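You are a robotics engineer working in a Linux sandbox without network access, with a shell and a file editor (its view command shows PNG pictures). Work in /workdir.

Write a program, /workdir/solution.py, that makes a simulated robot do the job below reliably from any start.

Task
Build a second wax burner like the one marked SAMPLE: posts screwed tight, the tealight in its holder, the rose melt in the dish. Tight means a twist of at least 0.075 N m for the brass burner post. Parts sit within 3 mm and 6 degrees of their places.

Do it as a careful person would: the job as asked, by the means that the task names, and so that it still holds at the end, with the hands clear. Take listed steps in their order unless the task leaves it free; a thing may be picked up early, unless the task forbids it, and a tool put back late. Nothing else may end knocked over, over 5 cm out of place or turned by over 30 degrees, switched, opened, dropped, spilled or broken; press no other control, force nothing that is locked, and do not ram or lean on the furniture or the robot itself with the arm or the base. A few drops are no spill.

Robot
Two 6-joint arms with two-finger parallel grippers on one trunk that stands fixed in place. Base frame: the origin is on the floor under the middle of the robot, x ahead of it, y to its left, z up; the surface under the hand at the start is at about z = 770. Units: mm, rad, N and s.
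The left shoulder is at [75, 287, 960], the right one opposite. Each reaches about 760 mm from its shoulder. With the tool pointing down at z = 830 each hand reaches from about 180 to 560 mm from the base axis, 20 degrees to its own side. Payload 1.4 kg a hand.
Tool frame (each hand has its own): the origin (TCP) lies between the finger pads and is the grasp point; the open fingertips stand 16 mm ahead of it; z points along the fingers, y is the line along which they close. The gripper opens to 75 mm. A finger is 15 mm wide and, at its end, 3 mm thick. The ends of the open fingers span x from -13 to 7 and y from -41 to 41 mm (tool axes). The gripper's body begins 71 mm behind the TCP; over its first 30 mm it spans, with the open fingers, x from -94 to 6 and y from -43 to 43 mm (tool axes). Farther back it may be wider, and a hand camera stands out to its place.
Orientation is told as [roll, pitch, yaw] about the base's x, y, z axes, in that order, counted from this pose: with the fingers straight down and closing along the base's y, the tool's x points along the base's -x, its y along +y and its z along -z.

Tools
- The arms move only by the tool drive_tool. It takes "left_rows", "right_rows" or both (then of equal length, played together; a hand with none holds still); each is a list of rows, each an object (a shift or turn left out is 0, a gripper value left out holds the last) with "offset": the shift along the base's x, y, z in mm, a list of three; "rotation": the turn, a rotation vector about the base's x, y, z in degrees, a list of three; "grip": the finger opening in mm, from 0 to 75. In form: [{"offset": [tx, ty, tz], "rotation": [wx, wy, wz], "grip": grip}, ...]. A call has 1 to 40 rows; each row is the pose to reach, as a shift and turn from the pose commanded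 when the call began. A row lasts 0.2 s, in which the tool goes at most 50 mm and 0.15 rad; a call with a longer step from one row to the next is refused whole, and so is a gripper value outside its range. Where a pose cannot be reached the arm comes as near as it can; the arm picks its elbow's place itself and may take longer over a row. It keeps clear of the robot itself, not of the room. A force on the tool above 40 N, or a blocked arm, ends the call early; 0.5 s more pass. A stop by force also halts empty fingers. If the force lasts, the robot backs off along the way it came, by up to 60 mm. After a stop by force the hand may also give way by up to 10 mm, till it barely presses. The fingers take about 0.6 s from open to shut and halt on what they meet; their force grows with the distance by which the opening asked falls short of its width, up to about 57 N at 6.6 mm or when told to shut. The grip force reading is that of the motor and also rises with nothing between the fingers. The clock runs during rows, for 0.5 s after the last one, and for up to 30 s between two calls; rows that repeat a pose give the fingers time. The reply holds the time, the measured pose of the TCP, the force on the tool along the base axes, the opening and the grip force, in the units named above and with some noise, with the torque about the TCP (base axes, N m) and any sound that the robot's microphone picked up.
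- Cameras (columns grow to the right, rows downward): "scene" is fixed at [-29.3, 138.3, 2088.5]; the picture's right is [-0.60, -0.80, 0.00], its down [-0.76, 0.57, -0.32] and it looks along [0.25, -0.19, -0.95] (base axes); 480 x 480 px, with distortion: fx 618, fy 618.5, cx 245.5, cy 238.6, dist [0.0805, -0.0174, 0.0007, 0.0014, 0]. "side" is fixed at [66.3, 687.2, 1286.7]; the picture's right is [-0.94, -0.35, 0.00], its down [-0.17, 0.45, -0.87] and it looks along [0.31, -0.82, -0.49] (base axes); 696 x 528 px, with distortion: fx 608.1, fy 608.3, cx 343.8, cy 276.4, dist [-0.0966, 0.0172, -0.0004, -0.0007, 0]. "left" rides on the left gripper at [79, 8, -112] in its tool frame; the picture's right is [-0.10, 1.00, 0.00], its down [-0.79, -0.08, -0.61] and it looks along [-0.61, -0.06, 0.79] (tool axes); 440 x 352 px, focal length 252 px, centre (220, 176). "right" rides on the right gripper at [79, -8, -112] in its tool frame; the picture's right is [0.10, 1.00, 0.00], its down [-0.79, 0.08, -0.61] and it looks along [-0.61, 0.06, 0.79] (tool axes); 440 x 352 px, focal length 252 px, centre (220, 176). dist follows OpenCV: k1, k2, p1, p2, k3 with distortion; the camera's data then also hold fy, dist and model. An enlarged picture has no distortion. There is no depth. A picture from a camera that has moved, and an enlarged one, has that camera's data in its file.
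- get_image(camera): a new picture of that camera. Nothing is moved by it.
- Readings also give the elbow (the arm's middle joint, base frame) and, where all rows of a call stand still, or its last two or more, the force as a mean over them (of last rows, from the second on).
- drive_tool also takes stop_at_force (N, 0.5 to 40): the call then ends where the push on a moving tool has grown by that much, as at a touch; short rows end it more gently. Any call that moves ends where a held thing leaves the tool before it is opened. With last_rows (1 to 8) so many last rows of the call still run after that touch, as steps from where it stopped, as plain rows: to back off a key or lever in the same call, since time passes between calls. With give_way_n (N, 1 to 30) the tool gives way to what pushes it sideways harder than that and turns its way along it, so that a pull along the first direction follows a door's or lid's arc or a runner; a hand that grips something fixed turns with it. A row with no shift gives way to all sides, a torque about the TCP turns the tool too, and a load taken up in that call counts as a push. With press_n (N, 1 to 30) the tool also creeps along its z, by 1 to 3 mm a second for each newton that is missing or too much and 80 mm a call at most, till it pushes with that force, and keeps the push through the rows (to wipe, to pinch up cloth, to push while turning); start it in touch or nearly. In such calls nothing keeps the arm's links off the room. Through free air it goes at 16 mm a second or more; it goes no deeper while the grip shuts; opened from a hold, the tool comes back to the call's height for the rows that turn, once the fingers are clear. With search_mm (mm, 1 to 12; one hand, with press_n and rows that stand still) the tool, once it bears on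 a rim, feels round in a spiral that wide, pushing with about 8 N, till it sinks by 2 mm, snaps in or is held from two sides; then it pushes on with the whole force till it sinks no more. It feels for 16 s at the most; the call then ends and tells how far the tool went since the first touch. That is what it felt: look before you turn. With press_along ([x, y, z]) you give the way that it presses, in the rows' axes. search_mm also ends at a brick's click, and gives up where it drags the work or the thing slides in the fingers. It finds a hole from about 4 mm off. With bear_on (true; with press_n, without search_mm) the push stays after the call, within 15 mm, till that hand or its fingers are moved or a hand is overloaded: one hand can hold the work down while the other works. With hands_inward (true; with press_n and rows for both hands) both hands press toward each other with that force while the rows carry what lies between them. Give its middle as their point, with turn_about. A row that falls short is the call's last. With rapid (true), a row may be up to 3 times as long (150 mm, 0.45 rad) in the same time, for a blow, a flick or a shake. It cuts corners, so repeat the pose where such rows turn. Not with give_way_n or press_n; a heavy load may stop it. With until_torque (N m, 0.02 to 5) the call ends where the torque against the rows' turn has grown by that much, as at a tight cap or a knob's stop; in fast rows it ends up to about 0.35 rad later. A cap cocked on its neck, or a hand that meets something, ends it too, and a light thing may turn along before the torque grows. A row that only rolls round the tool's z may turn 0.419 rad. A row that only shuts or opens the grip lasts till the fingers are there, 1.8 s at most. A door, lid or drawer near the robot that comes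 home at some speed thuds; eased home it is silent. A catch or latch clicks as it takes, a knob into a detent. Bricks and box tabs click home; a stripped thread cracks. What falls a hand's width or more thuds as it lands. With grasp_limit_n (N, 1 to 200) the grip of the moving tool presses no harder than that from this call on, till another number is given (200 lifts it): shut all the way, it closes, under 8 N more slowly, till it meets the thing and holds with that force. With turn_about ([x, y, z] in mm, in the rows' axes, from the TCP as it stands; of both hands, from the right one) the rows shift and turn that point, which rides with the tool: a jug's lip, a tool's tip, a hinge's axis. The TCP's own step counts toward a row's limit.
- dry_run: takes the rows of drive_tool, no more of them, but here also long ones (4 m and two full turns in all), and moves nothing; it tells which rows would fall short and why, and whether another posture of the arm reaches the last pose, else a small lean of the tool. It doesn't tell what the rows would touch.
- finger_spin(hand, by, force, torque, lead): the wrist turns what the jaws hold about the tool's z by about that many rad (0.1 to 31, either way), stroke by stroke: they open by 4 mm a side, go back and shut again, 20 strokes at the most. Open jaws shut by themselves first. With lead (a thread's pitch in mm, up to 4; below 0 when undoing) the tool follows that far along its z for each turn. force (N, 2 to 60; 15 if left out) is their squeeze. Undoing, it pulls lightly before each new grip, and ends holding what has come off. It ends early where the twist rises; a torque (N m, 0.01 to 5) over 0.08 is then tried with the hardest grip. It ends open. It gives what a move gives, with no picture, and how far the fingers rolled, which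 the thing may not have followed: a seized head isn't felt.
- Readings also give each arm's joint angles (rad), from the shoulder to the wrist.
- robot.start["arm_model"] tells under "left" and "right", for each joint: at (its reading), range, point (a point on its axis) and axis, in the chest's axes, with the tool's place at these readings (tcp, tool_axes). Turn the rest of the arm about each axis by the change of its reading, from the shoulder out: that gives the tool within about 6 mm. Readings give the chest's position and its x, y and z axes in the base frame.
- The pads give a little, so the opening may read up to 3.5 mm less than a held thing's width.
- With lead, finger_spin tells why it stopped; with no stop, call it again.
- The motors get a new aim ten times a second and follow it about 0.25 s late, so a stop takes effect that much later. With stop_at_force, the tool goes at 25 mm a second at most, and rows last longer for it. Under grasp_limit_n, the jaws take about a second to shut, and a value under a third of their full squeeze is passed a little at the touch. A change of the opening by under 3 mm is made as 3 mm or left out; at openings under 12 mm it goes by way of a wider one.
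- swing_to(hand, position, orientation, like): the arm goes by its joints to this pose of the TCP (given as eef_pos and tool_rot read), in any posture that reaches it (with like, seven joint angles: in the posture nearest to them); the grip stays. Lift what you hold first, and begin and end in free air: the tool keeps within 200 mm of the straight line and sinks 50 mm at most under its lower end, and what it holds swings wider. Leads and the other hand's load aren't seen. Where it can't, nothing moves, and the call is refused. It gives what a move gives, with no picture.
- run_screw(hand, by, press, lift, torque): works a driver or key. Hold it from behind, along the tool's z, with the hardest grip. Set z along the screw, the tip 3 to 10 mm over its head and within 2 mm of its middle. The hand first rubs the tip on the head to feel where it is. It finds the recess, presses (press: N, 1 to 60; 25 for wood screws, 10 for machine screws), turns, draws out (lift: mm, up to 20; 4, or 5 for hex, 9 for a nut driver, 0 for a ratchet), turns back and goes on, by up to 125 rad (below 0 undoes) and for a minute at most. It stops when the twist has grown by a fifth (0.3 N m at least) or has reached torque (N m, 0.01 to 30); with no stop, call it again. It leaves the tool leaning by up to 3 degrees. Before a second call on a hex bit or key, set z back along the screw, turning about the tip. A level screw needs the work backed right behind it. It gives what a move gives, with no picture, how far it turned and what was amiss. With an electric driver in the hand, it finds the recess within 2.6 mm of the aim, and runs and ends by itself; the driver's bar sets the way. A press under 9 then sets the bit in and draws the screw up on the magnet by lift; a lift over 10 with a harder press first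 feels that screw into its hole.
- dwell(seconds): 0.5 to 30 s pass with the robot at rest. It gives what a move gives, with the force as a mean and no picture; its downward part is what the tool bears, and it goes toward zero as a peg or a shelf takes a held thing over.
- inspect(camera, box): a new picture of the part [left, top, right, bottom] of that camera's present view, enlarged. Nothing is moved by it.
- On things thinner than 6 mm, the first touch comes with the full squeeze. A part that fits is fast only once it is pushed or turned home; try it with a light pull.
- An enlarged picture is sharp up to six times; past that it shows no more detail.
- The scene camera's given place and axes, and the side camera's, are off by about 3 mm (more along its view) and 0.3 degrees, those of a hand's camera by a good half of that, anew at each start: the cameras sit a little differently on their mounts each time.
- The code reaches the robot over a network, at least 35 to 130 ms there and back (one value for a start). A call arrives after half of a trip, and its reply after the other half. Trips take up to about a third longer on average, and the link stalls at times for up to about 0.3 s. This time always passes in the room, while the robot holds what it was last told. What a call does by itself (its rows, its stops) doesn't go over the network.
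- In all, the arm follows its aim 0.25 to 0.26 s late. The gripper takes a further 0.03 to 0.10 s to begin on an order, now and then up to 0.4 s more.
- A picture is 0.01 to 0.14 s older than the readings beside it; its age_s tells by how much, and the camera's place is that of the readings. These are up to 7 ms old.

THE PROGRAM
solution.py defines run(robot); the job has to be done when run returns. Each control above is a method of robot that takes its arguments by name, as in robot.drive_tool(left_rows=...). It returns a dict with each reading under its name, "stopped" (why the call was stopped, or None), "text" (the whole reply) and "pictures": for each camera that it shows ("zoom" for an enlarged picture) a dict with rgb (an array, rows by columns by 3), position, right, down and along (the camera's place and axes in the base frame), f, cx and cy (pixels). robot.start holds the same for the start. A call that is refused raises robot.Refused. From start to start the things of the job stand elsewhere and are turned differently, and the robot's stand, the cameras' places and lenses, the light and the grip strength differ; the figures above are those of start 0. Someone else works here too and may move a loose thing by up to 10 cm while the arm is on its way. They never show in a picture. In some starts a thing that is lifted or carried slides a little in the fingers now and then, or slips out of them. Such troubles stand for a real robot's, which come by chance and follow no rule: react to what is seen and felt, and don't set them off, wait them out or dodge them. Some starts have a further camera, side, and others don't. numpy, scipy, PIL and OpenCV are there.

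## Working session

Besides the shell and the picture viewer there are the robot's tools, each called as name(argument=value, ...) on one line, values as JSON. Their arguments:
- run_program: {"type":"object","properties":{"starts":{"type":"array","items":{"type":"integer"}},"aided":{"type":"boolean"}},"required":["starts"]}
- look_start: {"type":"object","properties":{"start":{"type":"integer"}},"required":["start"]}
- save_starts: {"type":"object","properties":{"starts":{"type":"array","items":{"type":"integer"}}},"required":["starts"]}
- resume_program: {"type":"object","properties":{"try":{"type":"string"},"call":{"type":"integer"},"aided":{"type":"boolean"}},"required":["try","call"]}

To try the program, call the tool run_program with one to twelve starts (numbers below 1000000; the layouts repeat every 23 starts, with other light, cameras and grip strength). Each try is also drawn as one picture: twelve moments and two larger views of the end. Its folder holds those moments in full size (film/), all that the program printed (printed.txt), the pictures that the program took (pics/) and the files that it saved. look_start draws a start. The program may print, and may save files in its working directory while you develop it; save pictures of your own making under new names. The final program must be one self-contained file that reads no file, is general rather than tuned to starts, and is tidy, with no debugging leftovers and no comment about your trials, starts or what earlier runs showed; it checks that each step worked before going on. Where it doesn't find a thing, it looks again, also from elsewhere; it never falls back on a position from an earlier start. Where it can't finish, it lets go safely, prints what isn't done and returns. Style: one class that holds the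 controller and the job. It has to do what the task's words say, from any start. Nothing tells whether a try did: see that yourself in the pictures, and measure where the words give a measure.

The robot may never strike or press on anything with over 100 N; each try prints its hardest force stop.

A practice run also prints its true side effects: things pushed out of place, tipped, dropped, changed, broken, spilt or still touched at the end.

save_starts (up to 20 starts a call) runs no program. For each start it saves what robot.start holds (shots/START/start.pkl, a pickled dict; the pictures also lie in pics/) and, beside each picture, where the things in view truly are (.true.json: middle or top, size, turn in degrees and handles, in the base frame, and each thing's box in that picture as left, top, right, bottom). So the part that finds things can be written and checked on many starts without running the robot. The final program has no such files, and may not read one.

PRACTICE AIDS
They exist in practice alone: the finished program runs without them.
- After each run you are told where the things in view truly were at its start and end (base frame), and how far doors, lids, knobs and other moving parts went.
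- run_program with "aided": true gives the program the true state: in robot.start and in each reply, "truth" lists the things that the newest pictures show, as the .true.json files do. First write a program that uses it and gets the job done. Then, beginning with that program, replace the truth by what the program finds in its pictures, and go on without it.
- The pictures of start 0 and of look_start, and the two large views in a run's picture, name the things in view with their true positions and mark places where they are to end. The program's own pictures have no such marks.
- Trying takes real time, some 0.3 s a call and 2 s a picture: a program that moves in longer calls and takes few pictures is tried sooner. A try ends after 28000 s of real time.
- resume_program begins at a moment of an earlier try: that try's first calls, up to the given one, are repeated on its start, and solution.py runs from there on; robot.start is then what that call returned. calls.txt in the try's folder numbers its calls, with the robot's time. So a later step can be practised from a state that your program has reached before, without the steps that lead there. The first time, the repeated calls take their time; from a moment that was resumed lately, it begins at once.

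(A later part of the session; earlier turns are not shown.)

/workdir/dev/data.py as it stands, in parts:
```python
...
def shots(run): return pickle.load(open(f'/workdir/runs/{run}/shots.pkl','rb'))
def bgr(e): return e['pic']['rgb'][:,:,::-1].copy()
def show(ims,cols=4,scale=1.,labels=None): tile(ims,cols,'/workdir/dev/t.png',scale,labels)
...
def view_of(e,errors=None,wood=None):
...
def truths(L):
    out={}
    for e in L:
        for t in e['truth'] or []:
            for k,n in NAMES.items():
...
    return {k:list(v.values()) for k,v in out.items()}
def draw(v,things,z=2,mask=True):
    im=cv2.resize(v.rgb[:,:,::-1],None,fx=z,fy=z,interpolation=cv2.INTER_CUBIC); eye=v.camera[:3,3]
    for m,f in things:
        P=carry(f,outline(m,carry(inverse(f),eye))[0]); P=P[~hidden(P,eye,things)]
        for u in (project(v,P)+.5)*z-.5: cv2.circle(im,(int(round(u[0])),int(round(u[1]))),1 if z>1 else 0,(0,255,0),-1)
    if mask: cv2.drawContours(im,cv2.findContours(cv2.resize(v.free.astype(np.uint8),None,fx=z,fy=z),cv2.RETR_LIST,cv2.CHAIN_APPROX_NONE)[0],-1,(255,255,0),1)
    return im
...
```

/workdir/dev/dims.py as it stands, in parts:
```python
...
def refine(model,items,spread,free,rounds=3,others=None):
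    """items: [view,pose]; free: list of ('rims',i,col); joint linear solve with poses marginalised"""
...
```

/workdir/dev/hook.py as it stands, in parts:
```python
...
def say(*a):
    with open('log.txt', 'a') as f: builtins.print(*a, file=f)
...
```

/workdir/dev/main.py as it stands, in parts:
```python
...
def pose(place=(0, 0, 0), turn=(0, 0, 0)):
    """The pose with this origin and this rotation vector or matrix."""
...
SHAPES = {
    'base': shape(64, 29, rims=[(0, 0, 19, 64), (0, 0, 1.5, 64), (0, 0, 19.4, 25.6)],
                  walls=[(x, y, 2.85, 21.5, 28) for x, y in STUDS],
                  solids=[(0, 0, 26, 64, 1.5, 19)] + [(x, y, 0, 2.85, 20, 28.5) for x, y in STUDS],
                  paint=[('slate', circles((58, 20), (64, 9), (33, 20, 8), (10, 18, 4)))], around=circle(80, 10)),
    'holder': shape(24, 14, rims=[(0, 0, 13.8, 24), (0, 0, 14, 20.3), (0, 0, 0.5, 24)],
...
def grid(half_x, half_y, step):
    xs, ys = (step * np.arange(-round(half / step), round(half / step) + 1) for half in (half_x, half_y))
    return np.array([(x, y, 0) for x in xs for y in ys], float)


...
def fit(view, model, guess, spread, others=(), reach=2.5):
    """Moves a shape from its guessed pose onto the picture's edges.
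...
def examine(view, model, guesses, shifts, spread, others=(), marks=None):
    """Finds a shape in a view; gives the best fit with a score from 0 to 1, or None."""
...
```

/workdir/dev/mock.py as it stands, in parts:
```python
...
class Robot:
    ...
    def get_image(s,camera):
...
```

```bash
cd /workdir && cat src/d_finding.py
```

```text
    # ------------------------------------------------------------ finding things

    def riders(self, part):
        return [other for other in self.parts.values() if other.carrier is part]

    def family(self, part):
        return [part] + [member for rider in self.riders(part) for member in self.family(rider)]

    def note(self, part, frame):
        """Notes where a part is, and with it all that it carries."""
        part.pose = frame
        for rider in self.riders(part):
            self.note(rider, None if frame is None else frame @ rider.local)

    def looks_of(self, part):
        return joined(SHAPES[part.kind], [(self.looks_of(rider), rider.local) for rider in self.riders(part)])

    def covers(self, view, part):
        """The other things that may hide a part in this view."""
        family = self.family(part)
        result = [(SHAPES[other.kind], other.pose) for other in self.parts.values()
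                  if other.pose is not None and not any(other is member for member in family)]
        load = view.arm.load
        return result + ([(SHAPES[load.kind], view.tool @ view.arm.hold)] if load and load is not part else [])

    def marks_of(self, part):
        if part.kind == 'ring':
            return [SHAPES['hole']] * 3
        if part.kind != 'base':
            return None
        posts = [rider for rider in self.riders(part) if rider.kind == 'post']
        tall = joined(shape(0, 0), [(SHAPES['post'], upright(0, 0, SEATS['post'][1]))])
        return [tall if any(gap(post.local, upright(*stud)) < 5 for post in posts) else SHAPES['stud'] for stud in STUDS]

    def turns_of(self, part):
        """The turns at which to look for a part that may lie any way round."""
        if part.kind == 'block':
            return range(0, 180, 10)
        return range(0, 360, 15) if any(rider.kind == 'post' for rider in self.riders(part)) else [0]

    def recognise(self, view, part, guesses, reach, spread=None):
        """A part's fit in a view, within reach of the guessed poses; None if it does not show there."""
        turning = {'base': 2, 'ring': 2, 'block': 6}.get(part.kind, 0.01)
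        seen = examine(view, self.looks_of(part), guesses, grid(reach, reach, 3 + reach / 80),
                       spread or (4, 4, 1, 0.3, 0.3, turning), self.covers(view, part), self.marks_of(part))
        return seen if seen and seen.score > 0.42 else None

    def close_up(self, arm, part, frame, margin):
        model = self.looks_of(part)
        return self.snap(arm, carry(frame, (0, 0, model.height / 2)), np.hypot(model.radius, model.height / 2) + margin)

    def lookouts(self, cells):
        """Stances from which to survey the counter, each with its arm and the cells that it shows."""
        result = []
        for arm in self.arms:
            stances = box((250, 310, 370, 430), arm.side * np.arange(-80, 430, 100), (960, 1020, 1080))
            stances = np.array([[*place, heading, tilt, 0] for place in stances for heading in (-45, 0, 45) for tilt in (0, 15, 30, 42)])
            view = make_view(self.robot.start['pictures'][arm.name], arm.eye, np.eye(4), 75)
            for stance in stances[self.clearance(arm, stances, 75) > 25]:
                local = carry(inverse(frames(stance)), cells[:, None] + circle(50, 0, 5))
                shown = (sample(view.free, project(view, local)) > 0.5).all(1)
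                result.append((arm, stance, shown * np.clip(2.5 - np.linalg.norm(local[:, 0], axis=1) / 220, 0, 1)))
        return result

    def search(self, parts, around=None, spread=None):
        """Looks over the counter from ever new places until these parts are found."""
        for part in parts:
            self.note(part, None)
        middle, half = self.counter.mean(0), np.ptp(self.counter, axis=0) / 2
        cells = grid(*half - 25, 30) + [*middle, TABLE + 15]
        worth = 0.15 + np.exp(-np.sum((cells[:, :2] - (around if around is not None else (450, 0))) ** 2, 1) / 200 ** 2)
        lookouts = self.lookouts(cells)
        last = self.arms[0]
        for _ in range(18):
            missing = [part for part in parts if part.pose is None]
            if not missing or not lookouts:
                break
            last, stance, shown = lookouts.pop(np.argmax([worth @ shown * (1 if arm is last else 0.75) for arm, _, shown in lookouts]))
            self.travel(last, stance)
            worth *= 1 - 0.9 * shown
            view = self.snap(last)
            for part in missing:
                self.spot(view, part, spread)
        missing = [part.name for part in parts if part.pose is None]
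        if missing:
            raise Trouble('not found: ' + ', '.join(missing))

    def spot(self, view, part, spread):
        """Takes a closer look at the places in a survey picture where a part may be."""
        middle, half = self.counter.mean(0), np.ptp(self.counter, axis=0) / 2
        turns = self.turns_of(part)
        shifts = grid(*half, 4 if len(turns) == 1 else 8) + [*middle, 0]
        shifts = shifts[sample(view.free, project(view, shifts + [0, 0, TABLE + 15])) > 0.5]
        known = [self.bulk(other) for other in self.parts.values() if other.pose is not None]
        shifts = shifts[distances(np.c_[shifts + [0, 0, TABLE], np.zeros(len(shifts))][:, None], known) > 8]
        if not len(shifts):
            return
        for guess in likely_poses(view, self.looks_of(part), [upright(0, 0, yaw=turn) for turn in turns], shifts, count=2):
            seen = self.recognise(self.close_up(view.arm, part, guess, 25), part, [guess], 20, spread)
            if seen:
                self.note(part, self.levelled(seen.pose, TABLE))
                return

    @staticmethod
    def levelled(frame, z):
        return upright(*frame[:2, 3], z, yaw_of(frame))

    # ------------------------------------------------------------ getting to know the arms and the place

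    def find_camera_mount(self, arm):
        """Corrects a hand camera's place by where it sees its own fingers."""
        for tilt in (None, 25, 10):
            if tilt:
                self.travel(arm, np.array([330, 200 * arm.side, 960, 0, tilt, 0]))
            view = self.snap(arm)
            view.free[2:-2, 2:-2] = 1
            seen = fit(view, SHAPES['fingers'], view.tool, (3, 3, 3, 0.1, 0.1, 0.1), reach=3.5)
            if seen.match > 0.75:
                arm.eye = inverse(seen.pose) @ view.camera
                return
        raise Trouble(f'the {arm.name} camera does not show its fingers')

    def calibrate(self, count, spread):
        """Works out both arms' errors from views of the base; tells whether the views agree."""
        sightings = []
        for arm in self.arms:
            for stance in self.varied_views(arm, self.base.pose[:3, 3] + [0, 0, 15], count):
                self.travel(arm, stance)
                view = self.close_up(arm, self.base, self.base.pose, 10 + 2 * spread[0])
                sightings.append(Record(view=view, spot=len(self.spots),
                                        seen=self.recognise(view, self.base, [self.base.pose], 4 * spread[0], spread)))
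        before = [arm.errors for arm in self.arms], list(self.spots)
        self.spots.append(self.base.pose)
        self.adjust(self.sightings + sightings)
        for sighting in sightings:
            view = sighting.view
            view.camera = self.true_pose(view.arm, view.read) @ view.arm.eye
            view.inward = inverse(view.camera)
            seen = fit(view, self.looks_of(self.base), self.spots[-1], (3, 3, 3, 1, 1, 2), self.covers(view, self.base), 2)
            sighting.seen = seen if seen.match > 0.55 and seen.shown > 0.6 else None
        if all(sum(bool(one.seen) for one in sightings if one.view.arm is arm) >= 0.7 * count for arm in self.arms):
            self.sightings += sightings
            self.adjust(self.sightings)
            self.note(self.base, self.spots[-1])
            return True
        for arm, errors in zip(self.arms, before[0]):
            arm.errors = errors
        self.spots = before[1]
        return False

    def adjust(self, sightings):
        """Fits the arms' errors and the base's places to the sightings."""
        usual = np.r_[np.radians([0.8, 0.8, 0.8, 2.5, 2.5, 2.5]), 7, 4, 5]
        noise = np.diag(np.r_[0.4, 0.4, 0.4, np.radians([0.12, 0.12, 0.4])] ** 2)
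        terms = [(int(one.view.arm is self.arms[1]), one.spot, self.read_angles(one.view.arm, one.view.read),
                  one.view.arm.eye @ one.view.inward @ one.seen.pose, np.linalg.cholesky(np.linalg.inv(one.seen.doubt + noise)).T)
                 for one in sightings if one.seen]

        def unpack(values):
            return values[:18].reshape(2, 9) * usual, [upright(x, y, TABLE, yaw) for x, y, yaw in values[18:].reshape(-1, 3)]

        def misfit(values):
            errors, spots = unpack(values)
            result = [values[:18]]
            for which, spot, angles, seen, weights in terms:
                miss = (inverse(spots[spot]) @ pose(errors[which, 6:])
                        @ tool_at(self.arms[which].side, angles + errors[which, :6]) @ seen)
                result.append(weights @ np.r_[miss[:3, 3], -miss[1, 2], miss[0, 2], np.radians(wrap(yaw_of(miss), 120))])
            return np.concatenate(result)

        start = np.concatenate([arm.errors / usual for arm in self.arms] + [[*spot[:2, 3], yaw_of(spot)] for spot in self.spots])
        errors, self.spots = unpack(least_squares(misfit, start, loss='soft_l1', f_scale=1.5, ftol=1e-4).x)
        for arm, values in zip(self.arms, errors):
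            arm.errors = values

    def get_bearings(self):
        """Calibrates the arms, finds all parts, and lays out the furniture round the sample."""
        for arm in self.arms:
            self.find_camera_mount(arm)
        rough = (12, 12, 12, 4, 4, 2)
        for _ in range(3):
            self.search([self.base], spread=rough)
            if self.calibrate(9, rough):
                break
        else:
            raise Trouble('the views of the base do not agree')
        for number, hole in enumerate(BLOCK_HOLES, 1):
            post = self.parts[f'post {number}']
            post.carrier, post.local = self.parts['block'], hole
        self.search([self.parts[name] for name in ('sample', 'block', 'dish', 'holder', 'tealight', 'rose', 'ring')])
        x, y = self.parts['sample'].pose[:2, 3]
        self.counter = np.array([[x - 377, y - 290], [x + 83, y + 640]])
        self.furniture = [
            prism(upright(x, y), TABLE - 0.5, half=(2000, 2000), bottom=-1000),
            prism(upright(x + 575, y), 2000, half=(500, 2000)),                            # back wall
            prism(upright(x + 400, y), 2000, half=(500, 2000), bottom=TABLE + 315),        # shelf
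            prism(upright(x + 360, y + 660), 2000, half=(500, 30)),                        # side panel
            prism(upright(x - 218, y - 353), TABLE + 125, 75),                             # jug
            prism(upright(x, y - 680), TABLE + 300, half=(400, 250))]                      # things beyond it
```

```bash
cd /workdir && cat dev/hook.py dev/survey.py dev/data.py dev/dims.py dev/mk dev/lg; cat dev/mock.py; ls runs | tail -12; ls runs/015_start122 runs/015_start122/* | head -60
```

```text
import builtins, pickle, os, sys, traceback
sys.path.append('/workdir/dev')
np.set_printoptions(precision=2, suppress=True, linewidth=170)
def say(*a):
    with open('log.txt', 'a') as f: builtins.print(*a, file=f)
START = int(os.getcwd().split('start')[-1]) if 'start' in os.getcwd() else int(os.environ.get('START', 0))
class Spy:
    """keeps every picture with the truth beside it"""
    def __init__(s, robot): s.robot = robot; s.start = robot.start; s.shots = []; s.tag = ''; s.job = None; s.calls = 0; s.truth = robot.start.get('truth')
    def __getattr__(s, name):
        f = getattr(s.robot, name)
        if name == 'Refused': return f
        def call(**k):
            r = f(**k); s.calls += 1
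            if name in ('get_image', 'inspect'):
                arm = [a for a in s.job.arms if a.name == k['camera']]; s.truth = r.get('truth')
                s.shots.append(dict(call=s.calls, cam=k['camera'], tag=s.tag, pic=list(r['pictures'].values())[0], truth=r.get('truth'),
                    arm=arm and Record(**{**vars(arm[0]), 'load': arm[0].load and arm[0].load.name, 'woods': list(arm[0].woods)}), parts={n: Record(**{**vars(p), 'carrier': p.carrier and p.carrier.name}) for n, p in s.job.parts.items()}))
            return r
        return call
    def save(s): pickle.dump(s.shots, open('shots.pkl', 'wb'))
from reach2 import things
NAMES={'base':'slate burner base','ring':'wooden burner ring','dish':'melting dish','holder':'tealight holder','tealight':'tealight','rose':'wax rose melt','post':'brass burner post','block':'post block','sample':'sample wax burner'}
def run(robot):
    spy=Spy(robot); j=spy.job=BurnerBuilder(spy); th=things(START%23)
    rec=j.recognise
    def recognise(view,part,guesses,reach,spread=None):
        turning={'base':2,'ring':2,'block':6}.get(part.kind,.01)
        seen=examine(view,j.looks_of(part),guesses,grid(reach,reach,3+reach/80),spread or (4,4,1,.3,.3,turning),j.covers(view,part),j.marks_of(part))
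        T=[t for t in spy.truth if t['name']==NAMES[part.kind]]; spy.shots[-1]['tag']=part.kind; spy.shots[-1]['guess']=guesses[0]
        d=seen.pose[:2,3]-T[0]['centre'][:2] if T and seen else None
        if part.kind!='base': say(spy.calls,view.arm.name,part.kind,seen and '%.2f %.2f %.2f'%(seen.score,seen.match,seen.shown),d)
        if part.kind in('rose','sample') and seen and d is not None and np.linalg.norm(d)<15: return seen
        return seen if seen and seen.score>.42 else None
    j.recognise=recognise
    try:
        j.get_bearings()
        say('bearings',j.readings['clock'],[a.errors/np.r_[[np.radians(1)]*6,1,1,1] for a in j.arms])
        for n,p in j.parts.items():
            if n=='sample': continue
            arm=j.arms[int(p.pose[1,3]<0)]; P=p.pose[:3,3]+[0,0,SHAPES[p.kind].height/2]; spy.tag='hover '+p.kind
            S=np.array([j.aimed(arm,P,d,h,t) for d in (170,210) for h in range(-90,91,15) for t in range(0,41,10)]); S=S[j.clearance(arm,S,75)>14]
            for s in ([S[S[:,4].argmin()],S[S[:,4].argmax()]] if len(S) else []):
                j.travel(arm,s); j.close_up(arm,p,p.pose,12); spy.shots[-1]['guess']=p.pose
    except Exception: say(traceback.format_exc())
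    spy.save()
import pickle,glob,sys,os,numpy as np,cv2
sys.path.append('/workdir/dev')
from tile import tile
np.set_printoptions(precision=2,suppress=True,linewidth=170)
def shots(run): return pickle.load(open(f'/workdir/runs/{run}/shots.pkl','rb'))
def bgr(e): return e['pic']['rgb'][:,:,::-1].copy()
def show(ims,cols=4,scale=1.,labels=None): tile(ims,cols,'/workdir/dev/t.png',scale,labels)
import main as M
from main import *
def start_of(run): return int(run.split('start')[1])
def view_of(e,errors=None,wood=None):
    arm=Record(**vars(e['arm']))
    if errors is not None:
        arm.errors=errors[:9]; arm.eye=arm.mount@pose(errors[9:12],errors[12:15])
    j=BurnerBuilder.__new__(BurnerBuilder)
    read=j.camera_of(e['pic'])@inverse(arm.mount); tool=j.true_pose(arm,read)
    v=make_view(e['pic'],tool@arm.eye,tool,arm.opening); v.tool=tool; v.read=read; v.arm=arm; v.rgb=e['pic']['rgb']
    v.wood=wood if wood is not None else arm.wood if getattr(arm,'wood',None) is not None else wood_tone(v)
    return v
NAMES={'base':'slate burner base','ring':'wooden burner ring','dish':'melting dish','holder':'tealight holder','tealight':'tealight','rose':'wax rose melt','post':'brass burner post','block':'post block','sample':'sample wax burner'}
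def truths(L):
    out={}
    for e in L:
        for t in e['truth'] or []:
            for k,n in NAMES.items():
                if t['name']==n: out.setdefault(k,{})[tuple(t['centre'])]=upright(*t['centre'][:2],t['foot_top_z'][0],t['yaw']+(90 if k in('base','ring','sample') else 0))
    return {k:list(v.values()) for k,v in out.items()}
def draw(v,things,z=2,mask=True):
    im=cv2.resize(v.rgb[:,:,::-1],None,fx=z,fy=z,interpolation=cv2.INTER_CUBIC); eye=v.camera[:3,3]
    for m,f in things:
        P=carry(f,outline(m,carry(inverse(f),eye))[0]); P=P[~hidden(P,eye,things)]
        for u in (project(v,P)+.5)*z-.5: cv2.circle(im,(int(round(u[0])),int(round(u[1]))),1 if z>1 else 0,(0,255,0),-1)
    if mask: cv2.drawContours(im,cv2.findContours(cv2.resize(v.free.astype(np.uint8),None,fx=z,fy=z),cv2.RETR_LIST,cv2.CHAIN_APPROX_NONE)[0],-1,(255,255,0),1)
    return im
RUNS=sorted(os.path.basename(p) for p in glob.glob('/workdir/runs/014_*'))
from data import *
def refine(model,items,spread,free,rounds=3,others=None):
    """items: [view,pose]; free: list of ('rims',i,col); joint linear solve with poses marginalised"""
    for it in range(rounds):
        A=np.zeros((len(free),)*2); b=np.zeros(len(free)); ms=[]
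        for item in items:
            v=item[0]; oth=item[2] if len(item)>2 else ()
            f=fit(v,model,item[1],spread,oth,reach=1.2); F=f.pose; ms.append(f.match); eye=v.camera[:3,3]; le=carry(inverse(F),eye)
            P,W=outline(model,le); world=carry(F,P); px,n=edge_normals(v,world,W@F[:3,:3].T)
            ok=~hidden(world,eye,[(model,F),*oth])&(sample(v.free,px)>.99); sc=pixels_per_mm(v,F)
            if ok.sum()<10: continue
            found,trust=seek_edges(v,px[ok],n[ok],max(2,.9*sc)); res=lambda P,F:np.sum((project(v,carry(F,P[ok]))-found)*n[ok],1)/sc
            r=res(P,F); J=[(res(P,F@pose(s[:3],s[3:]))-r)/1e-4 for s in 1e-4*np.eye(6)]
            for grp,idx,col in free:
                L=getattr(model,grp); old=list(L)
                for i in np.atleast_1d(idx): t=list(L[i]); t[col]+=1e-4; L[i]=tuple(t)
                P2=outline(model,le)[0]; L[:]=old; J.append((res(P2,F)-r)/1e-4 if len(P2)==len(P) else 0*r)
            J=np.array(J); w=trust/(.2**2+r**2)/4; H=(J*w)@J.T; g=(J*w)@r
            H[:6,:6]+=np.diag(1/np.r_[spread[:3],np.radians(spread[3:])]**2); K=np.linalg.solve(H[:6,:6],H[:6,6:])
            A+=H[6:,6:]-H[6:,:6]@K; b+=g[6:]-K.T@g[:6]
        d=-np.linalg.solve(A+np.eye(len(free))*2,b)*1.3
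        for (grp,idx,col),x in zip(free,d):
            L=getattr(model,grp)
            for i in np.atleast_1d(idx): t=list(L[i]); t[col]+=x; L[i]=tuple(t)
        print('match %.3f'%np.mean(ms),np.array([getattr(model,g)[np.atleast_1d(i)[0]][c] for g,i,c in free]))
if __name__=='__main__':
    S=pickle.load(open('seen.pkl','rb')); items=[]; cache={}
    for s in S[::2]:
        L=cache.setdefault(s['run'],None) or shots(s['run']); cache[s['run']]=L
        v=view_of(L[s['i']]); items.append([v,v.camera@s['seen']])
    m=SHAPES['base']; m.solids[0]=(0,0,26,63.7,1.5,18.8)
    refine(m,items,(5,5,5,2,2,2),[('rims',1,2),('rims',1,3),('rims',2,2),('rims',2,3),('walls',[0,1,2],2)],5)
#!/bin/bash
# mk [hook]: builds solution.py from src, with an optional development hook appended
cd /workdir; cat src/[a-z]_*.py > dev/main.py
if [ -n "$1" ]; then cat dev/main.py dev/hook.py $([ "$1" != hook ] && echo dev/$1.py) > solution.py; else cp dev/main.py solution.py; fi
python3 -m py_compile solution.py && wc -l solution.py
#!/bin/bash
# show the log of a run, compactly
sed -E "s/\{'name': '([a-z]+ )*([a-z]+)', 'centre': /<\2 /g; s/'size': \[[^]]*\], //g; s/'foot_top_z'/ft/g; s/, 'box': \[[^]]*\]//g; s/\.0([],])/\1/g; s/'//g; s/  +/ /g" $1/log.txt
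"""kinematic stand-in for the robot, to catch crashes offline"""
import sys,os,pickle,numpy as np,runpy,time
from scipy.spatial.transform import Rotation as Ro
from core import *
class Robot:
    class Refused(Exception): pass
    def __init__(s,n):
        s.start=pickle.load(open(f'/workdir/shots/{n%23}/start.pkl','rb')); s.r={k:v for k,v in s.start.items() if k!='pictures'}
        s.T={h:read_pose(s.r,h) for h in('left','right')}; s.M={h:inv(s.T[h])@cam_pose(s.start['pictures'][h]) for h in s.T}; s.t=0;s.n=0
    def drive_tool(s,left_rows=None,right_rows=None,**k):
        h='left' if left_rows else 'right'; rows=left_rows or right_rows; A=s.T[h]; last=A; assert len(rows)<=40
        for w in rows:
            B=pose(A[:3,3]+w.get('offset',[0,0,0]),rot(np.radians(w.get('rotation',[0,0,0])))@A[:3,:3])
            assert np.linalg.norm(B[:3,3]-last[:3,3])<=50 and np.linalg.norm(rotvec(B[:3,:3]@last[:3,:3].T))<=.15; last=B
            if 'grip' in w: s.r[h+'_opening']=w['grip']
        s.T[h]=last; s.t+=.2*len(rows)+.6; s.n+=1
        s.r[h+'_eef_pos']=last[:3,3]; s.r[h+'_tool_rot']=Ro.from_matrix(last[:3,:3]@DOWN).as_euler('xyz'); s.r['stopped']=None; s.r['clock']=s.t
        return dict(s.r)
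    def get_image(s,camera):
        p=dict(s.start['pictures'][camera]); C=s.T[camera]@s.M[camera]; p.update(position=C[:3,3],right=C[:3,0],down=C[:3,1],along=C[:3,2]); return dict(pictures={camera:p},truth=[])
    def inspect(s,camera,box):
        assert min(box)>=0 and box[2]<=440 and box[3]<=352
        return dict(pictures={'zoom':s.get_image(camera)['pictures'][camera]},truth=[])
if __name__=='__main__':
    os.makedirs('/tmp/mock',exist_ok=True); os.chdir('/tmp/mock')
    for n in map(int,sys.argv[1:]):
        os.environ['START']=str(n); open('log.txt','w'); r=Robot(n); t=time.time(); runpy.run_path('/workdir/solution.py')['run'](r); sys.stdout.write(f'{n} robot {r.t:.0f}s calls {r.n} cpu {time.time()-t:.1f}\n')
012_start22
013_start22
014_start101
014_start102
014_start105
014_start106
014_start115
014_start120
015_start122
015_start128
015_start129
015_start132
runs/015_start122/calls.txt
runs/015_start122/film.png
runs/015_start122/log.txt
runs/015_start122/printed.txt
runs/015_start122/shots.pkl
runs/015_start122/solution.py

runs/015_start122:
calls.txt
film
film.png
log.txt
pics
printed.txt
shots.pkl
solution.py

runs/015_start122/film:
00_0s.png
01_12s.png
02_25s.png
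03_47s.png
04_59s.png
05_78s.png
06_92s.png
07_105s.png
08_118s.png
09_142s.png
10_164s.png
11_174s.png

runs/015_start122/pics:
000_left.json
000_left.png
000_right.json
000_right.png
000_scene.json
000_scene.png
000_side.json
000_side.png
001_left.json
001_left.png
002_right.json
002_right.png
006_left.json
006_left.png
007_zoom.json
007_zoom.png
009_zoom.json
009_zoom.png
011_zoom.json
011_zoom.png
014_zoom.json
014_zoom.png
017_zoom.json
017_zoom.png
019_zoom.json
019_zoom.png
022_zoom.json
022_zoom.png
```

View /workdir/start0/pics/000_side.png

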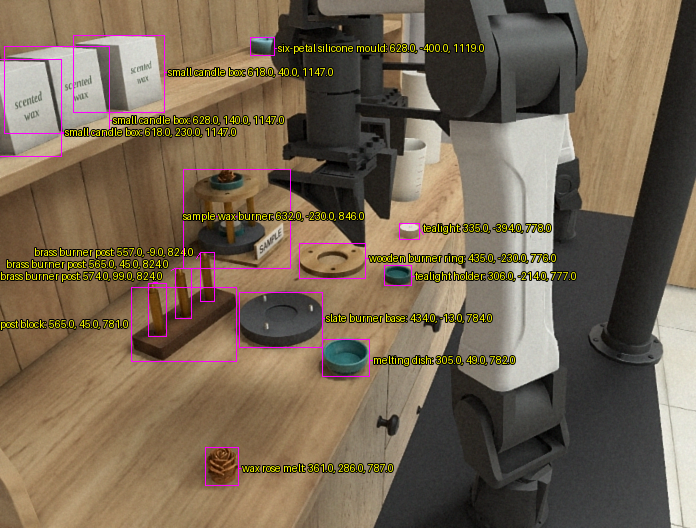

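```bash
cd /workdir/dev && cat tile.py reach2.py | head -60 && cat > t.py <<'E'
from data import *
ims=[];lab=[]
for run in ['015_start128','015_start129']:
    L=shots(run)
    for e in L:
        if e['tag'].startswith('hover') and 'post' not in e['tag']:
            ims.append(cv2.resize(bgr(e),(330,264),interpolation=cv2.INTER_AREA)); lab.append(run[-3:]+' '+e['tag'][6:]+' %d'%e['pic']['f'])
print(len(ims), L[-1]['pic']['rgb'].shape)
show(ims[:25],5,1.,lab[:25])
E
python3 t.py
```

```text
import sys,cv2,numpy as np
def tile(files,cols,out,scale=1.0,labels=None):
    ims=[cv2.imread(f) if isinstance(f,str) else f for f in files]
    if scale!=1: ims=[cv2.resize(i,None,fx=scale,fy=scale,interpolation=cv2.INTER_AREA if scale<1 else cv2.INTER_CUBIC) for i in ims]
    h=max(i.shape[0] for i in ims); w=max(i.shape[1] for i in ims)
    rows=(len(ims)+cols-1)//cols
    M=np.zeros((rows*h,cols*w,3),np.uint8)
    for i,im in enumerate(ims):
        im=im.copy()
        lab=labels[i] if labels else (files[i].split('/')[-1][:-4] if isinstance(files[i],str) else str(i))
        cv2.putText(im,lab,(3,12),0,0.42,(0,0,255),1)
        M[i//cols*h:i//cols*h+im.shape[0],i%cols*w:i%cols*w+im.shape[1]]=im
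    cv2.imwrite(out,M)
if __name__=='__main__':
    tile(sys.argv[4:],int(sys.argv[2]),sys.argv[1],float(sys.argv[3]))
from reach import *
HUTCH={1:50,5:50,10:50,17:50,21:50,13:150}
def things(s):
    th={}
    for f in glob.glob(f'/workdir/shots/{s}/pics/*.true.json'):
        for t in json.load(open(f))['things']:
            if 'size' in t: th[(t['name'],tuple(t['centre']))]=t
    return list(th.values())
def clear(sd,p,R,edge):
    r=ik(sd,p,R)
    if r is None: return -99
    q,E,J5,W,out,v=r
    if (q<LO+[0,0,.12,.06,.06,.06]).any() or (q>HI-.06).any(): return -99
    pts=[(J5+v*20,36),(J5-v*20,36),(W+out*62,38),((W+J5)/2+out*45,30),(W,33)]+[(J5+(E-J5)*t,36) for t in (.2,.4)]
    c=99
    for P,rad in pts:
        dx=edge-P[0]; dz=1088-P[2]
        d=np.hypot(max(dx,0),max(dz,0))-rad
        c=min(c,d)
    return c
def runs(ok,ps):
    best=(0,0,0); st=None
    for i,o in enumerate(list(ok)+[False]):
        if o and st is None: st=i
        if not o and st is not None:
            if i-st>best[0]: best=(i-st,ps[st],ps[i-1])
            st=None
    return best[2]-best[1],best[1],best[2]
if __name__=='__main__':
  ps=np.arange(-170,171,5)
  for s in range(23):
    T=things(s); b=[t for t in T if 'base' in t['name']][0]; edge=540+HUTCH.get(s,0)
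    for k in range(3):
        a=np.radians(b['yaw']+90+120*k); p=np.array([b['centre'][0]+46*np.cos(a),b['centre'][1]+46*np.sin(a),860])
        line=f'{s:2d} {p[0]:4.0f},{p[1]:4.0f} '
        for sd in (1,-1):
            line+=' | '+' '.join('%3d'%runs([clear(sd,p,toolR(ps_,th),edge)>15 for ps_ in ps],ps)[0] for th in (0,15,25,35,45,55))
        print(line)
24 (352, 440, 3)
```

View /workdir/dev/t.png

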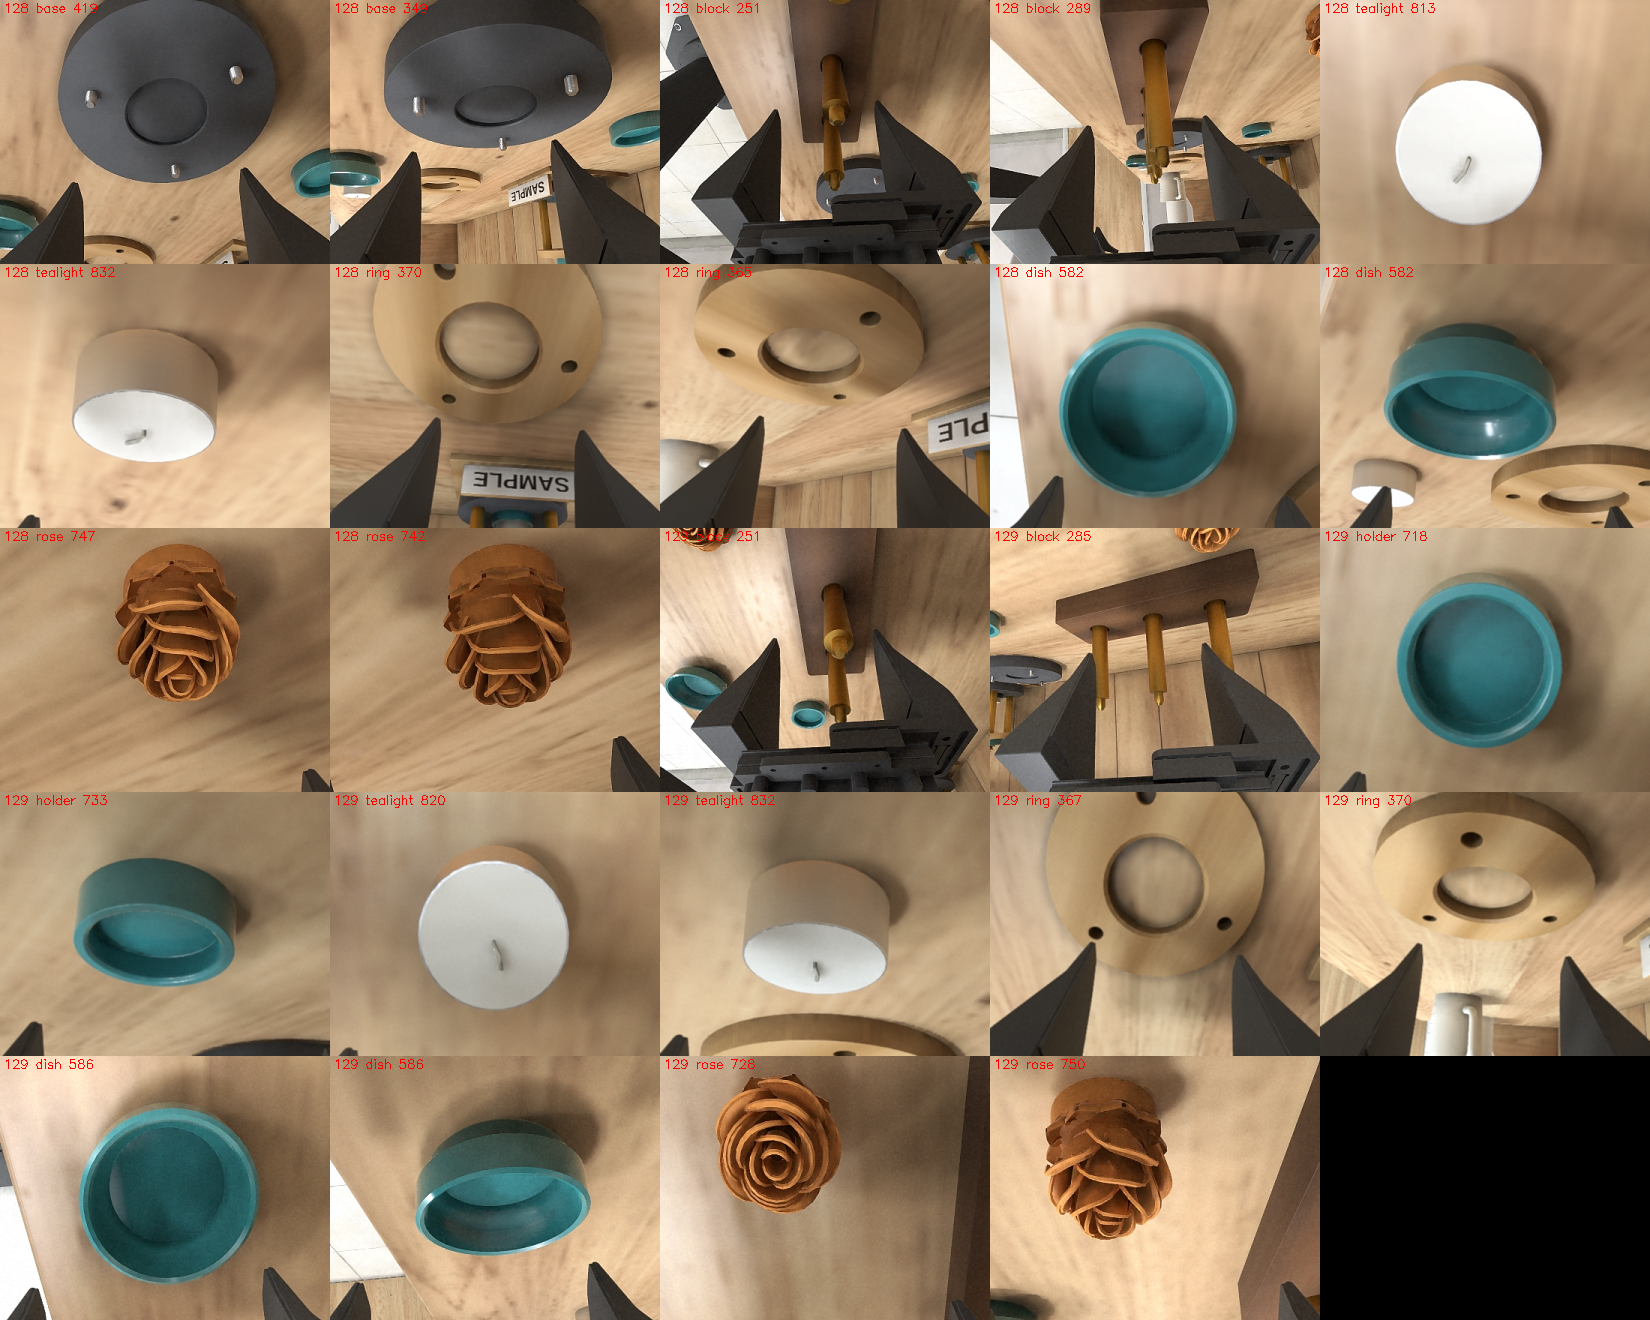

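```bash
cd /workdir/dev && cat > t.py <<'E'
from data import *
from dims import refine
R=['015_start122','015_start128','015_start129','015_start132']
D={r:shots(r) for r in R}
def items(kind):
    out=[]
    for r in R:
        for e in D[r]:
            if e['tag']=='hover '+kind:
                v=view_of(e,wood=np.median(e['arm'].woods,0)); 
                s=examine(v,SHAPES[kind],[e['guess']],grid(12,12,3),(4,4,1,.3,.3,2 if kind=='ring' else .01),marks=[SHAPES['hole']]*3 if kind=='ring' else None)
                if s: out.append([v,s.pose]); print(r[-3:],kind,'%.2f %.2f'%(s.score,s.match),s.pose[:3,3]-e['guess'][:3,3])
    return out
if __name__=='__main__':
  ims=[]
  for kind,free in (('holder',[('rims',0,2),('rims',0,3),('rims',1,2),('rims',1,3),('rims',2,2),('rims',2,3)]),
     ('dish',[('rims',i,c) for i in range(4) for c in (2,3)]),('tealight',[('rims',0,2),('rims',0,3),('rims',1,2),('rims',1,3),('walls',0,2)]),
     ('ring',[('rims',i,c) for i in range(4) for c in (2,3)]+[('rims',[4,5,6],3)])):
    I=items(kind); m=SHAPES[kind]
    refine(m,I,(5,5,.4,.2,.2,2),free,5)
    for v,f in I[:2]: ims.append(draw(v,[(m,fit(v,m,f,(5,5,.4,.2,.2,2)).pose)],2,False)[30:630,140:740])
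  show(ims,4,.7)
E
python3 t.py
```

```text
122 holder 0.53 0.53 [-9.43 -0.76 -1.26]
122 holder 0.63 0.66 [-7.79 -2.55  0.02]
129 holder 0.62 0.62 [ 1.11 -1.87 -1.24]
129 holder 0.63 0.69 [ 0.75 -4.91  0.17]
132 holder 0.61 0.61 [ 0.74 -2.52  1.01]
132 holder 0.73 0.75 [ 1.27 -1.64  1.36]
match 0.641 [13.79 23.96 14.03 20.37  0.33 23.97]
match 0.669 [13.76 23.95 14.1  20.47  0.3  23.96]
match 0.680 [13.75 23.93 14.12 20.61  0.26 23.93]
match 0.726 [13.77 23.91 14.07 20.81  0.22 23.87]
match 0.810 [13.79 23.9  14.05 20.91  0.19 23.82]
122 dish 0.75 0.75 [-0.54 -2.16  0.46]
122 dish 0.61 0.61 [-0.5  -1.43  0.35]
128 dish 0.73 0.73 [-1.66 -7.44 -2.53]
128 dish 0.64 0.64 [-1.72 -6.64 -1.89]
129 dish 0.76 0.76 [ 2.3  -0.69  0.45]
129 dish 0.65 0.65 [ 3.38  0.04 -1.24]
132 dish 0.72 0.72 [ 3.21 -7.4   0.03]
132 dish 0.62 0.62 [ 3.34 -5.9  -0.63]
match 0.689 [24.02 31.29 23.98 28.18 12.16 30.87  0.01 26.15]
match 0.830 [24.03 31.27 23.99 28.18 12.16 30.87 -0.04 26.11]
match 0.846 [24.05 31.27 24.01 28.18 12.16 30.87 -0.08 26.08]
match 0.852 [24.06 31.26 24.02 28.17 12.16 30.87 -0.1  26.06]
match 0.857 [24.07 31.25 24.03 28.16 12.16 30.87 -0.13 26.03]
122 tealight 0.93 0.93 [-13.14   0.99  -2.04]
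122 tealight 0.65 0.65 [-12.86  -1.32  -0.09]
128 tealight 0.86 0.86 [-3.32 -6.43 -2.27]
128 tealight 0.89 0.89 [-2.78 -7.98 -0.36]
129 tealight 0.82 0.82 [ 1.87 -2.03 -0.81]
129 tealight 0.60 0.60 [ 0.82 -6.7   0.28]
132 tealight 0.87 0.87 [-11.73   1.36  -0.18]
132 tealight 0.65 0.65 [-11.89  -1.35   1.72]
match 0.789 [16.1  18.99 -0.1  18.89 18.92]
match 0.786 [16.14 18.97 -0.13 18.85 18.9 ]
match 0.790 [16.17 18.97 -0.13 18.84 18.89]
match 0.796 [16.19 18.96 -0.12 18.83 18.88]
match 0.794 [16.2  18.96 -0.11 18.84 18.88]
122 ring 0.77 0.77 [-10.13  -3.44  -4.32]
122 ring 0.69 0.69 [-9.53 -5.96 -2.5 ]
128 ring 0.77 0.77 [-5.66 -3.86 -3.69]
128 ring 0.69 0.69 [-7.3  -3.27 -2.8 ]
129 ring 0.67 0.67 [ 2.65  0.85 -1.18]
129 ring 0.71 0.71 [ 1.6  -2.06 -0.49]
132 ring 0.61 0.61 [-12.38  -0.68  -3.64]
132 ring 0.62 0.62 [-12.58  -1.46  -1.44]
match 0.696 [11.08 59.94  0.27 59.89 11.17 29.45  0.39 27.5   4.39]
match 0.717 [11.16 59.92  0.38 59.86 11.24 29.46  0.52 27.45  4.35]
match 0.732 [11.2  59.91  0.43 59.87 11.27 29.46  0.58 27.42  4.33]
match 0.729 [11.22 59.92  0.44 59.87 11.29 29.47  0.61 27.4   4.31]
match 0.733 [11.22 59.93  0.44 59.88 11.3  29.47  0.63 27.4   4.3 ]
```

View /workdir/dev/t.png

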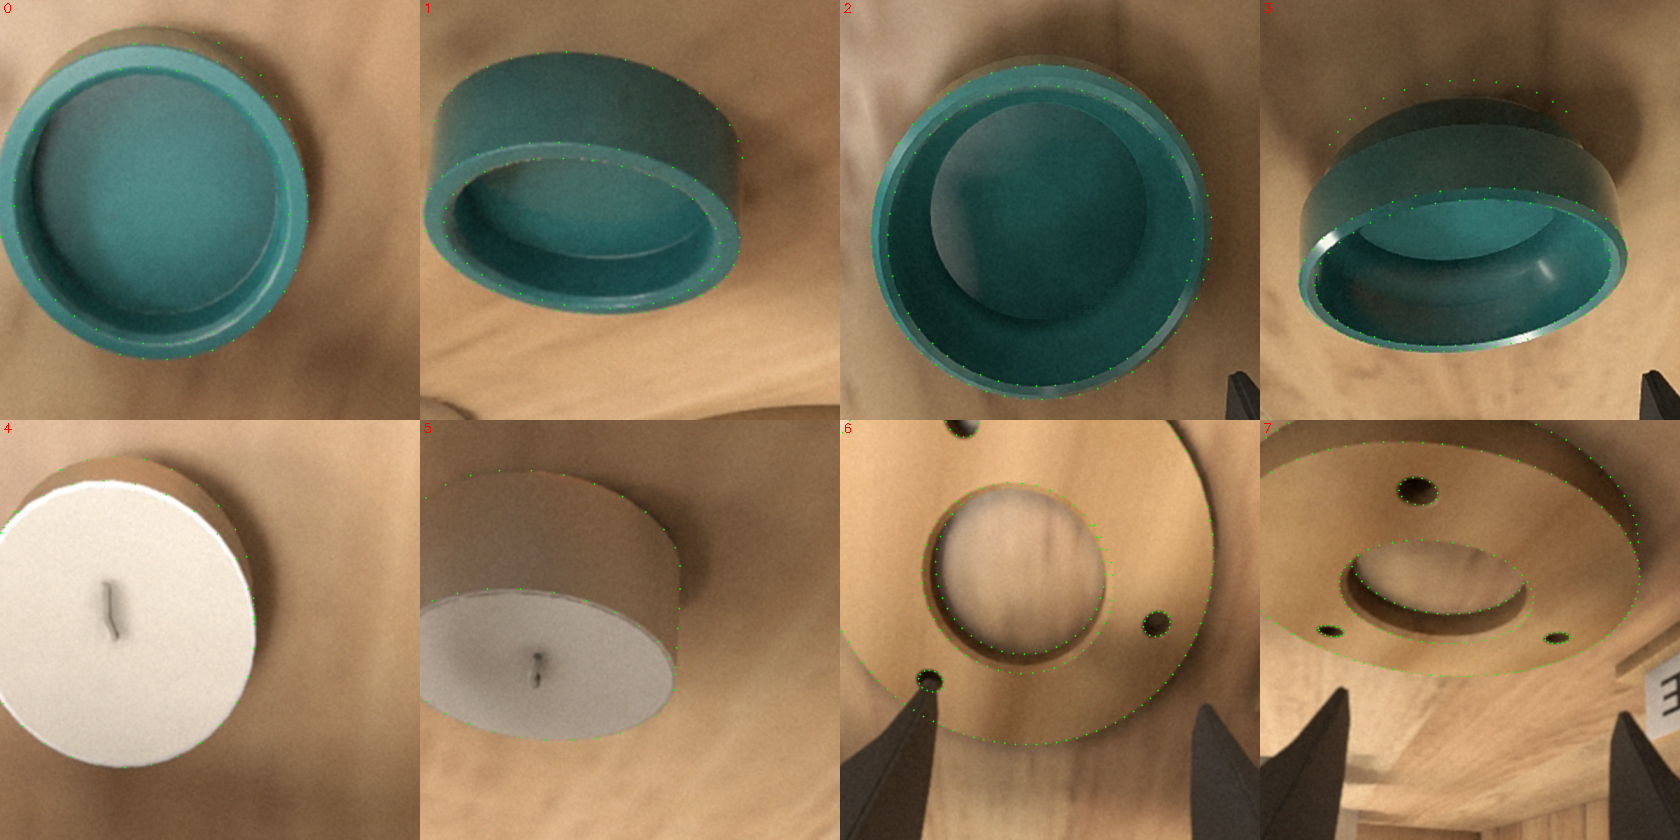

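```bash
cd /workdir && tail -5 runs/015_start122/calls.txt | cut -c1-600; tail -22 runs/015_start122/log.txt | cut -c1-200; cd dev; cat > t.py <<'E'
from data import *
L=shots('015_start122')
e=L[-1]; print(e['tag'],{n:p.pose[:3,3] for n,p in e['parts'].items()}); print({k:v[0][:3,3] for k,v in truths(L).items()})
E
python3 t.py
```

```text
103 167.6 s drive_tool
104 167.6 s inspect
105 170.1 s drive_tool
106 170.1 s inspect
107 174.4 s drive_tool
56 left ring 0.83 0.83 1.00 [14.37  3.74]
59 left block 0.20 0.38 0.28 [ 290.77 -394.29]
60 left block 0.17 0.22 0.42 [ 295.35 -498.55]
61 left rose 0.00 0.00 0.00 [ 436.   -636.75]
62 left rose 0.13 0.39 0.73 [ 359.42 -709.07]
65 left block 0.73 0.73 1.00 [2.17 6.59]
66 left rose 0.44 0.59 0.50 [13.03 -1.48]
bearings 98.9 [array([ 1.92,  0.64,  0.68,  0.83, -1.79,  0.92,  8.89, -0.37,  4.2 ]), array([-0.09,  0.4 ,  0.6 , -4.69,  0.04, -0.9 , -8.89,  0.37,  3.84])]
Traceback (most recent call last):
  File "solution.py", line 970, in run
    j.travel(arm,s); j.close_up(arm,p,p.pose,12); spy.shots[-1]['guess']=p.pose
    ~~~~~~~~^^^^^^^
  File "solution.py", line 666, in travel
    self.follow(arm, goal)
    ~~~~~~~~~~~^^^^^^^^^^^
  File "solution.py", line 673, in follow
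    self.go(arm, way, step=20 if arm.load else 30)
    ~~~~~~~^^^^^^^^^^^^^^^^^^^^^^^^^^^^^^^^^^^^^^^
  File "solution.py", line 573, in go
    raise Trouble(f'the {arm.name} arm was stopped: {stopped}')
<run_path>.Trouble: the left arm was stopped: stopped in row 16 (left hand): the arm was blocked (forearm on something outside); the commanded pose is now the measured one

hover dish {'sample': array([ 646.55, -122.63,  770.  ]), 'base': array([490.25,  56.  , 770.  ]), 'block': array([436.17, 268.59, 770.  ]), 'holder': array([323.15, -94.37, 770.  ]), 'post 1': array([457.27, 217.8 , 776.  ]), 'post 2': array([436.17, 268.59, 776.  ]), 'post 3': array([415.07, 319.39, 776.  ]), 'tealight': array([ 370.87, -219.21,  770.  ]), 'ring': array([ 479.37, -152.26,  770.  ]), 'dish': array([345.7 ,  80.98, 770.  ]), 'rose': array([446.03, 417.52, 770.  ])}
{'base': array([480.,  51., 770.]), 'holder': array([310., -96., 770.]), 'tealight': array([ 355., -219.,  770.]), 'ring': array([ 465., -156.,  770.]), 'dish': array([337.,  78., 770.]), 'rose': array([433., 419., 770.]), 'post': array([415., 313., 776.]), 'block': array([434., 262., 770.]), 'sample': array([ 632., -130.,  770.])}
```

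View /workdir/runs/015_start122/film.png

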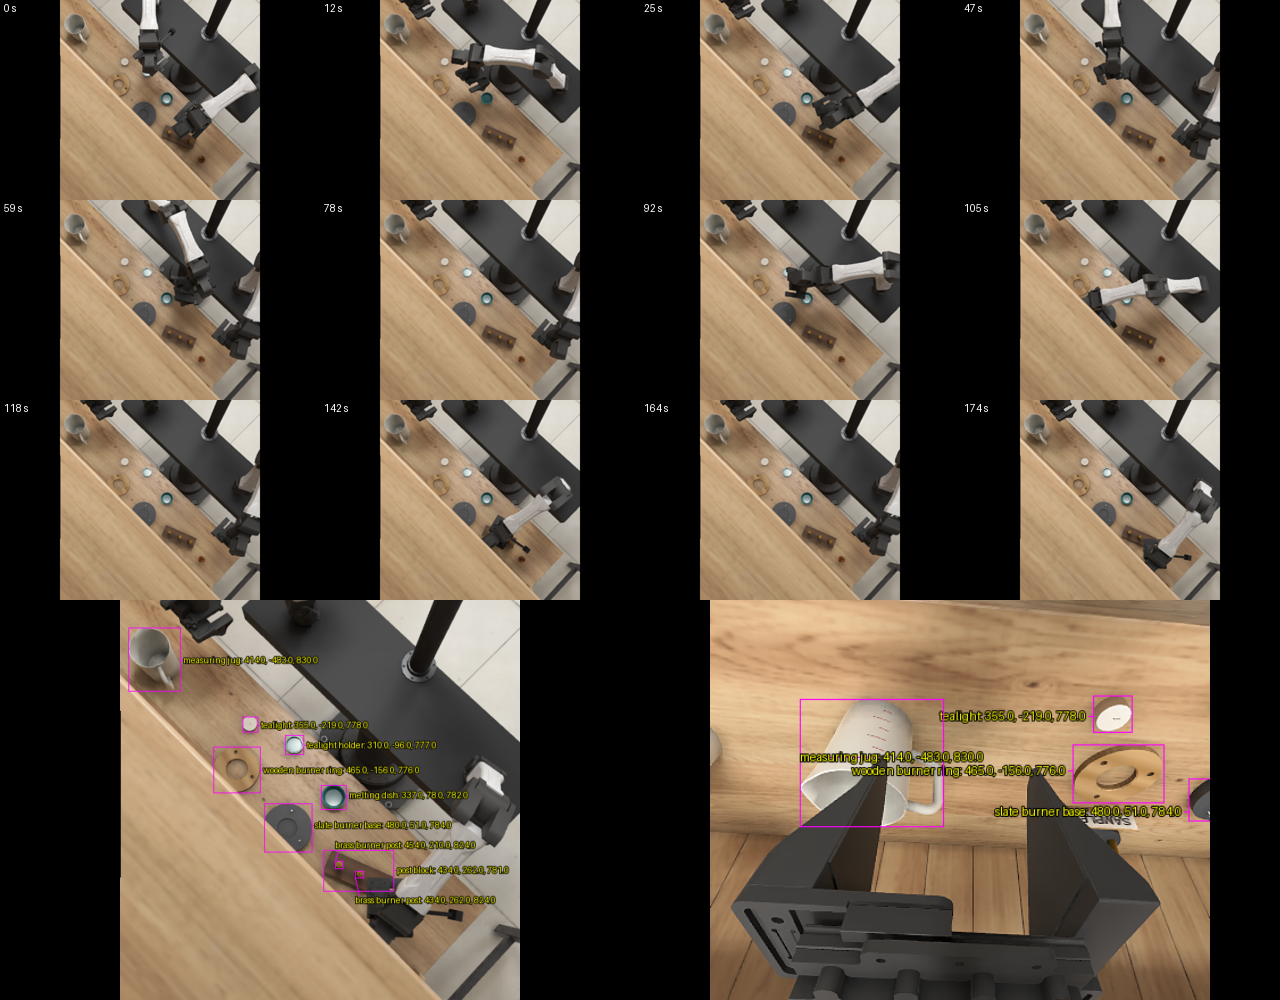

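```bash
cd /workdir && cat > dev/peek.py <<'E'
def run(robot):
    s=robot.start
    pickle.dump({k:v for k,v in s.items()},open('start.pkl','wb'))
    say({k:v for k,v in s.items() if k.startswith('left')})
    out={}
    for c in ('left','side','scene'):
        try: out[c]=robot.get_image(camera=c)
        except Exception as e: say(e)
    pickle.dump(out,open('pics.pkl','wb'))
E
dev/mk peek
```

```text
956 solution.py
```

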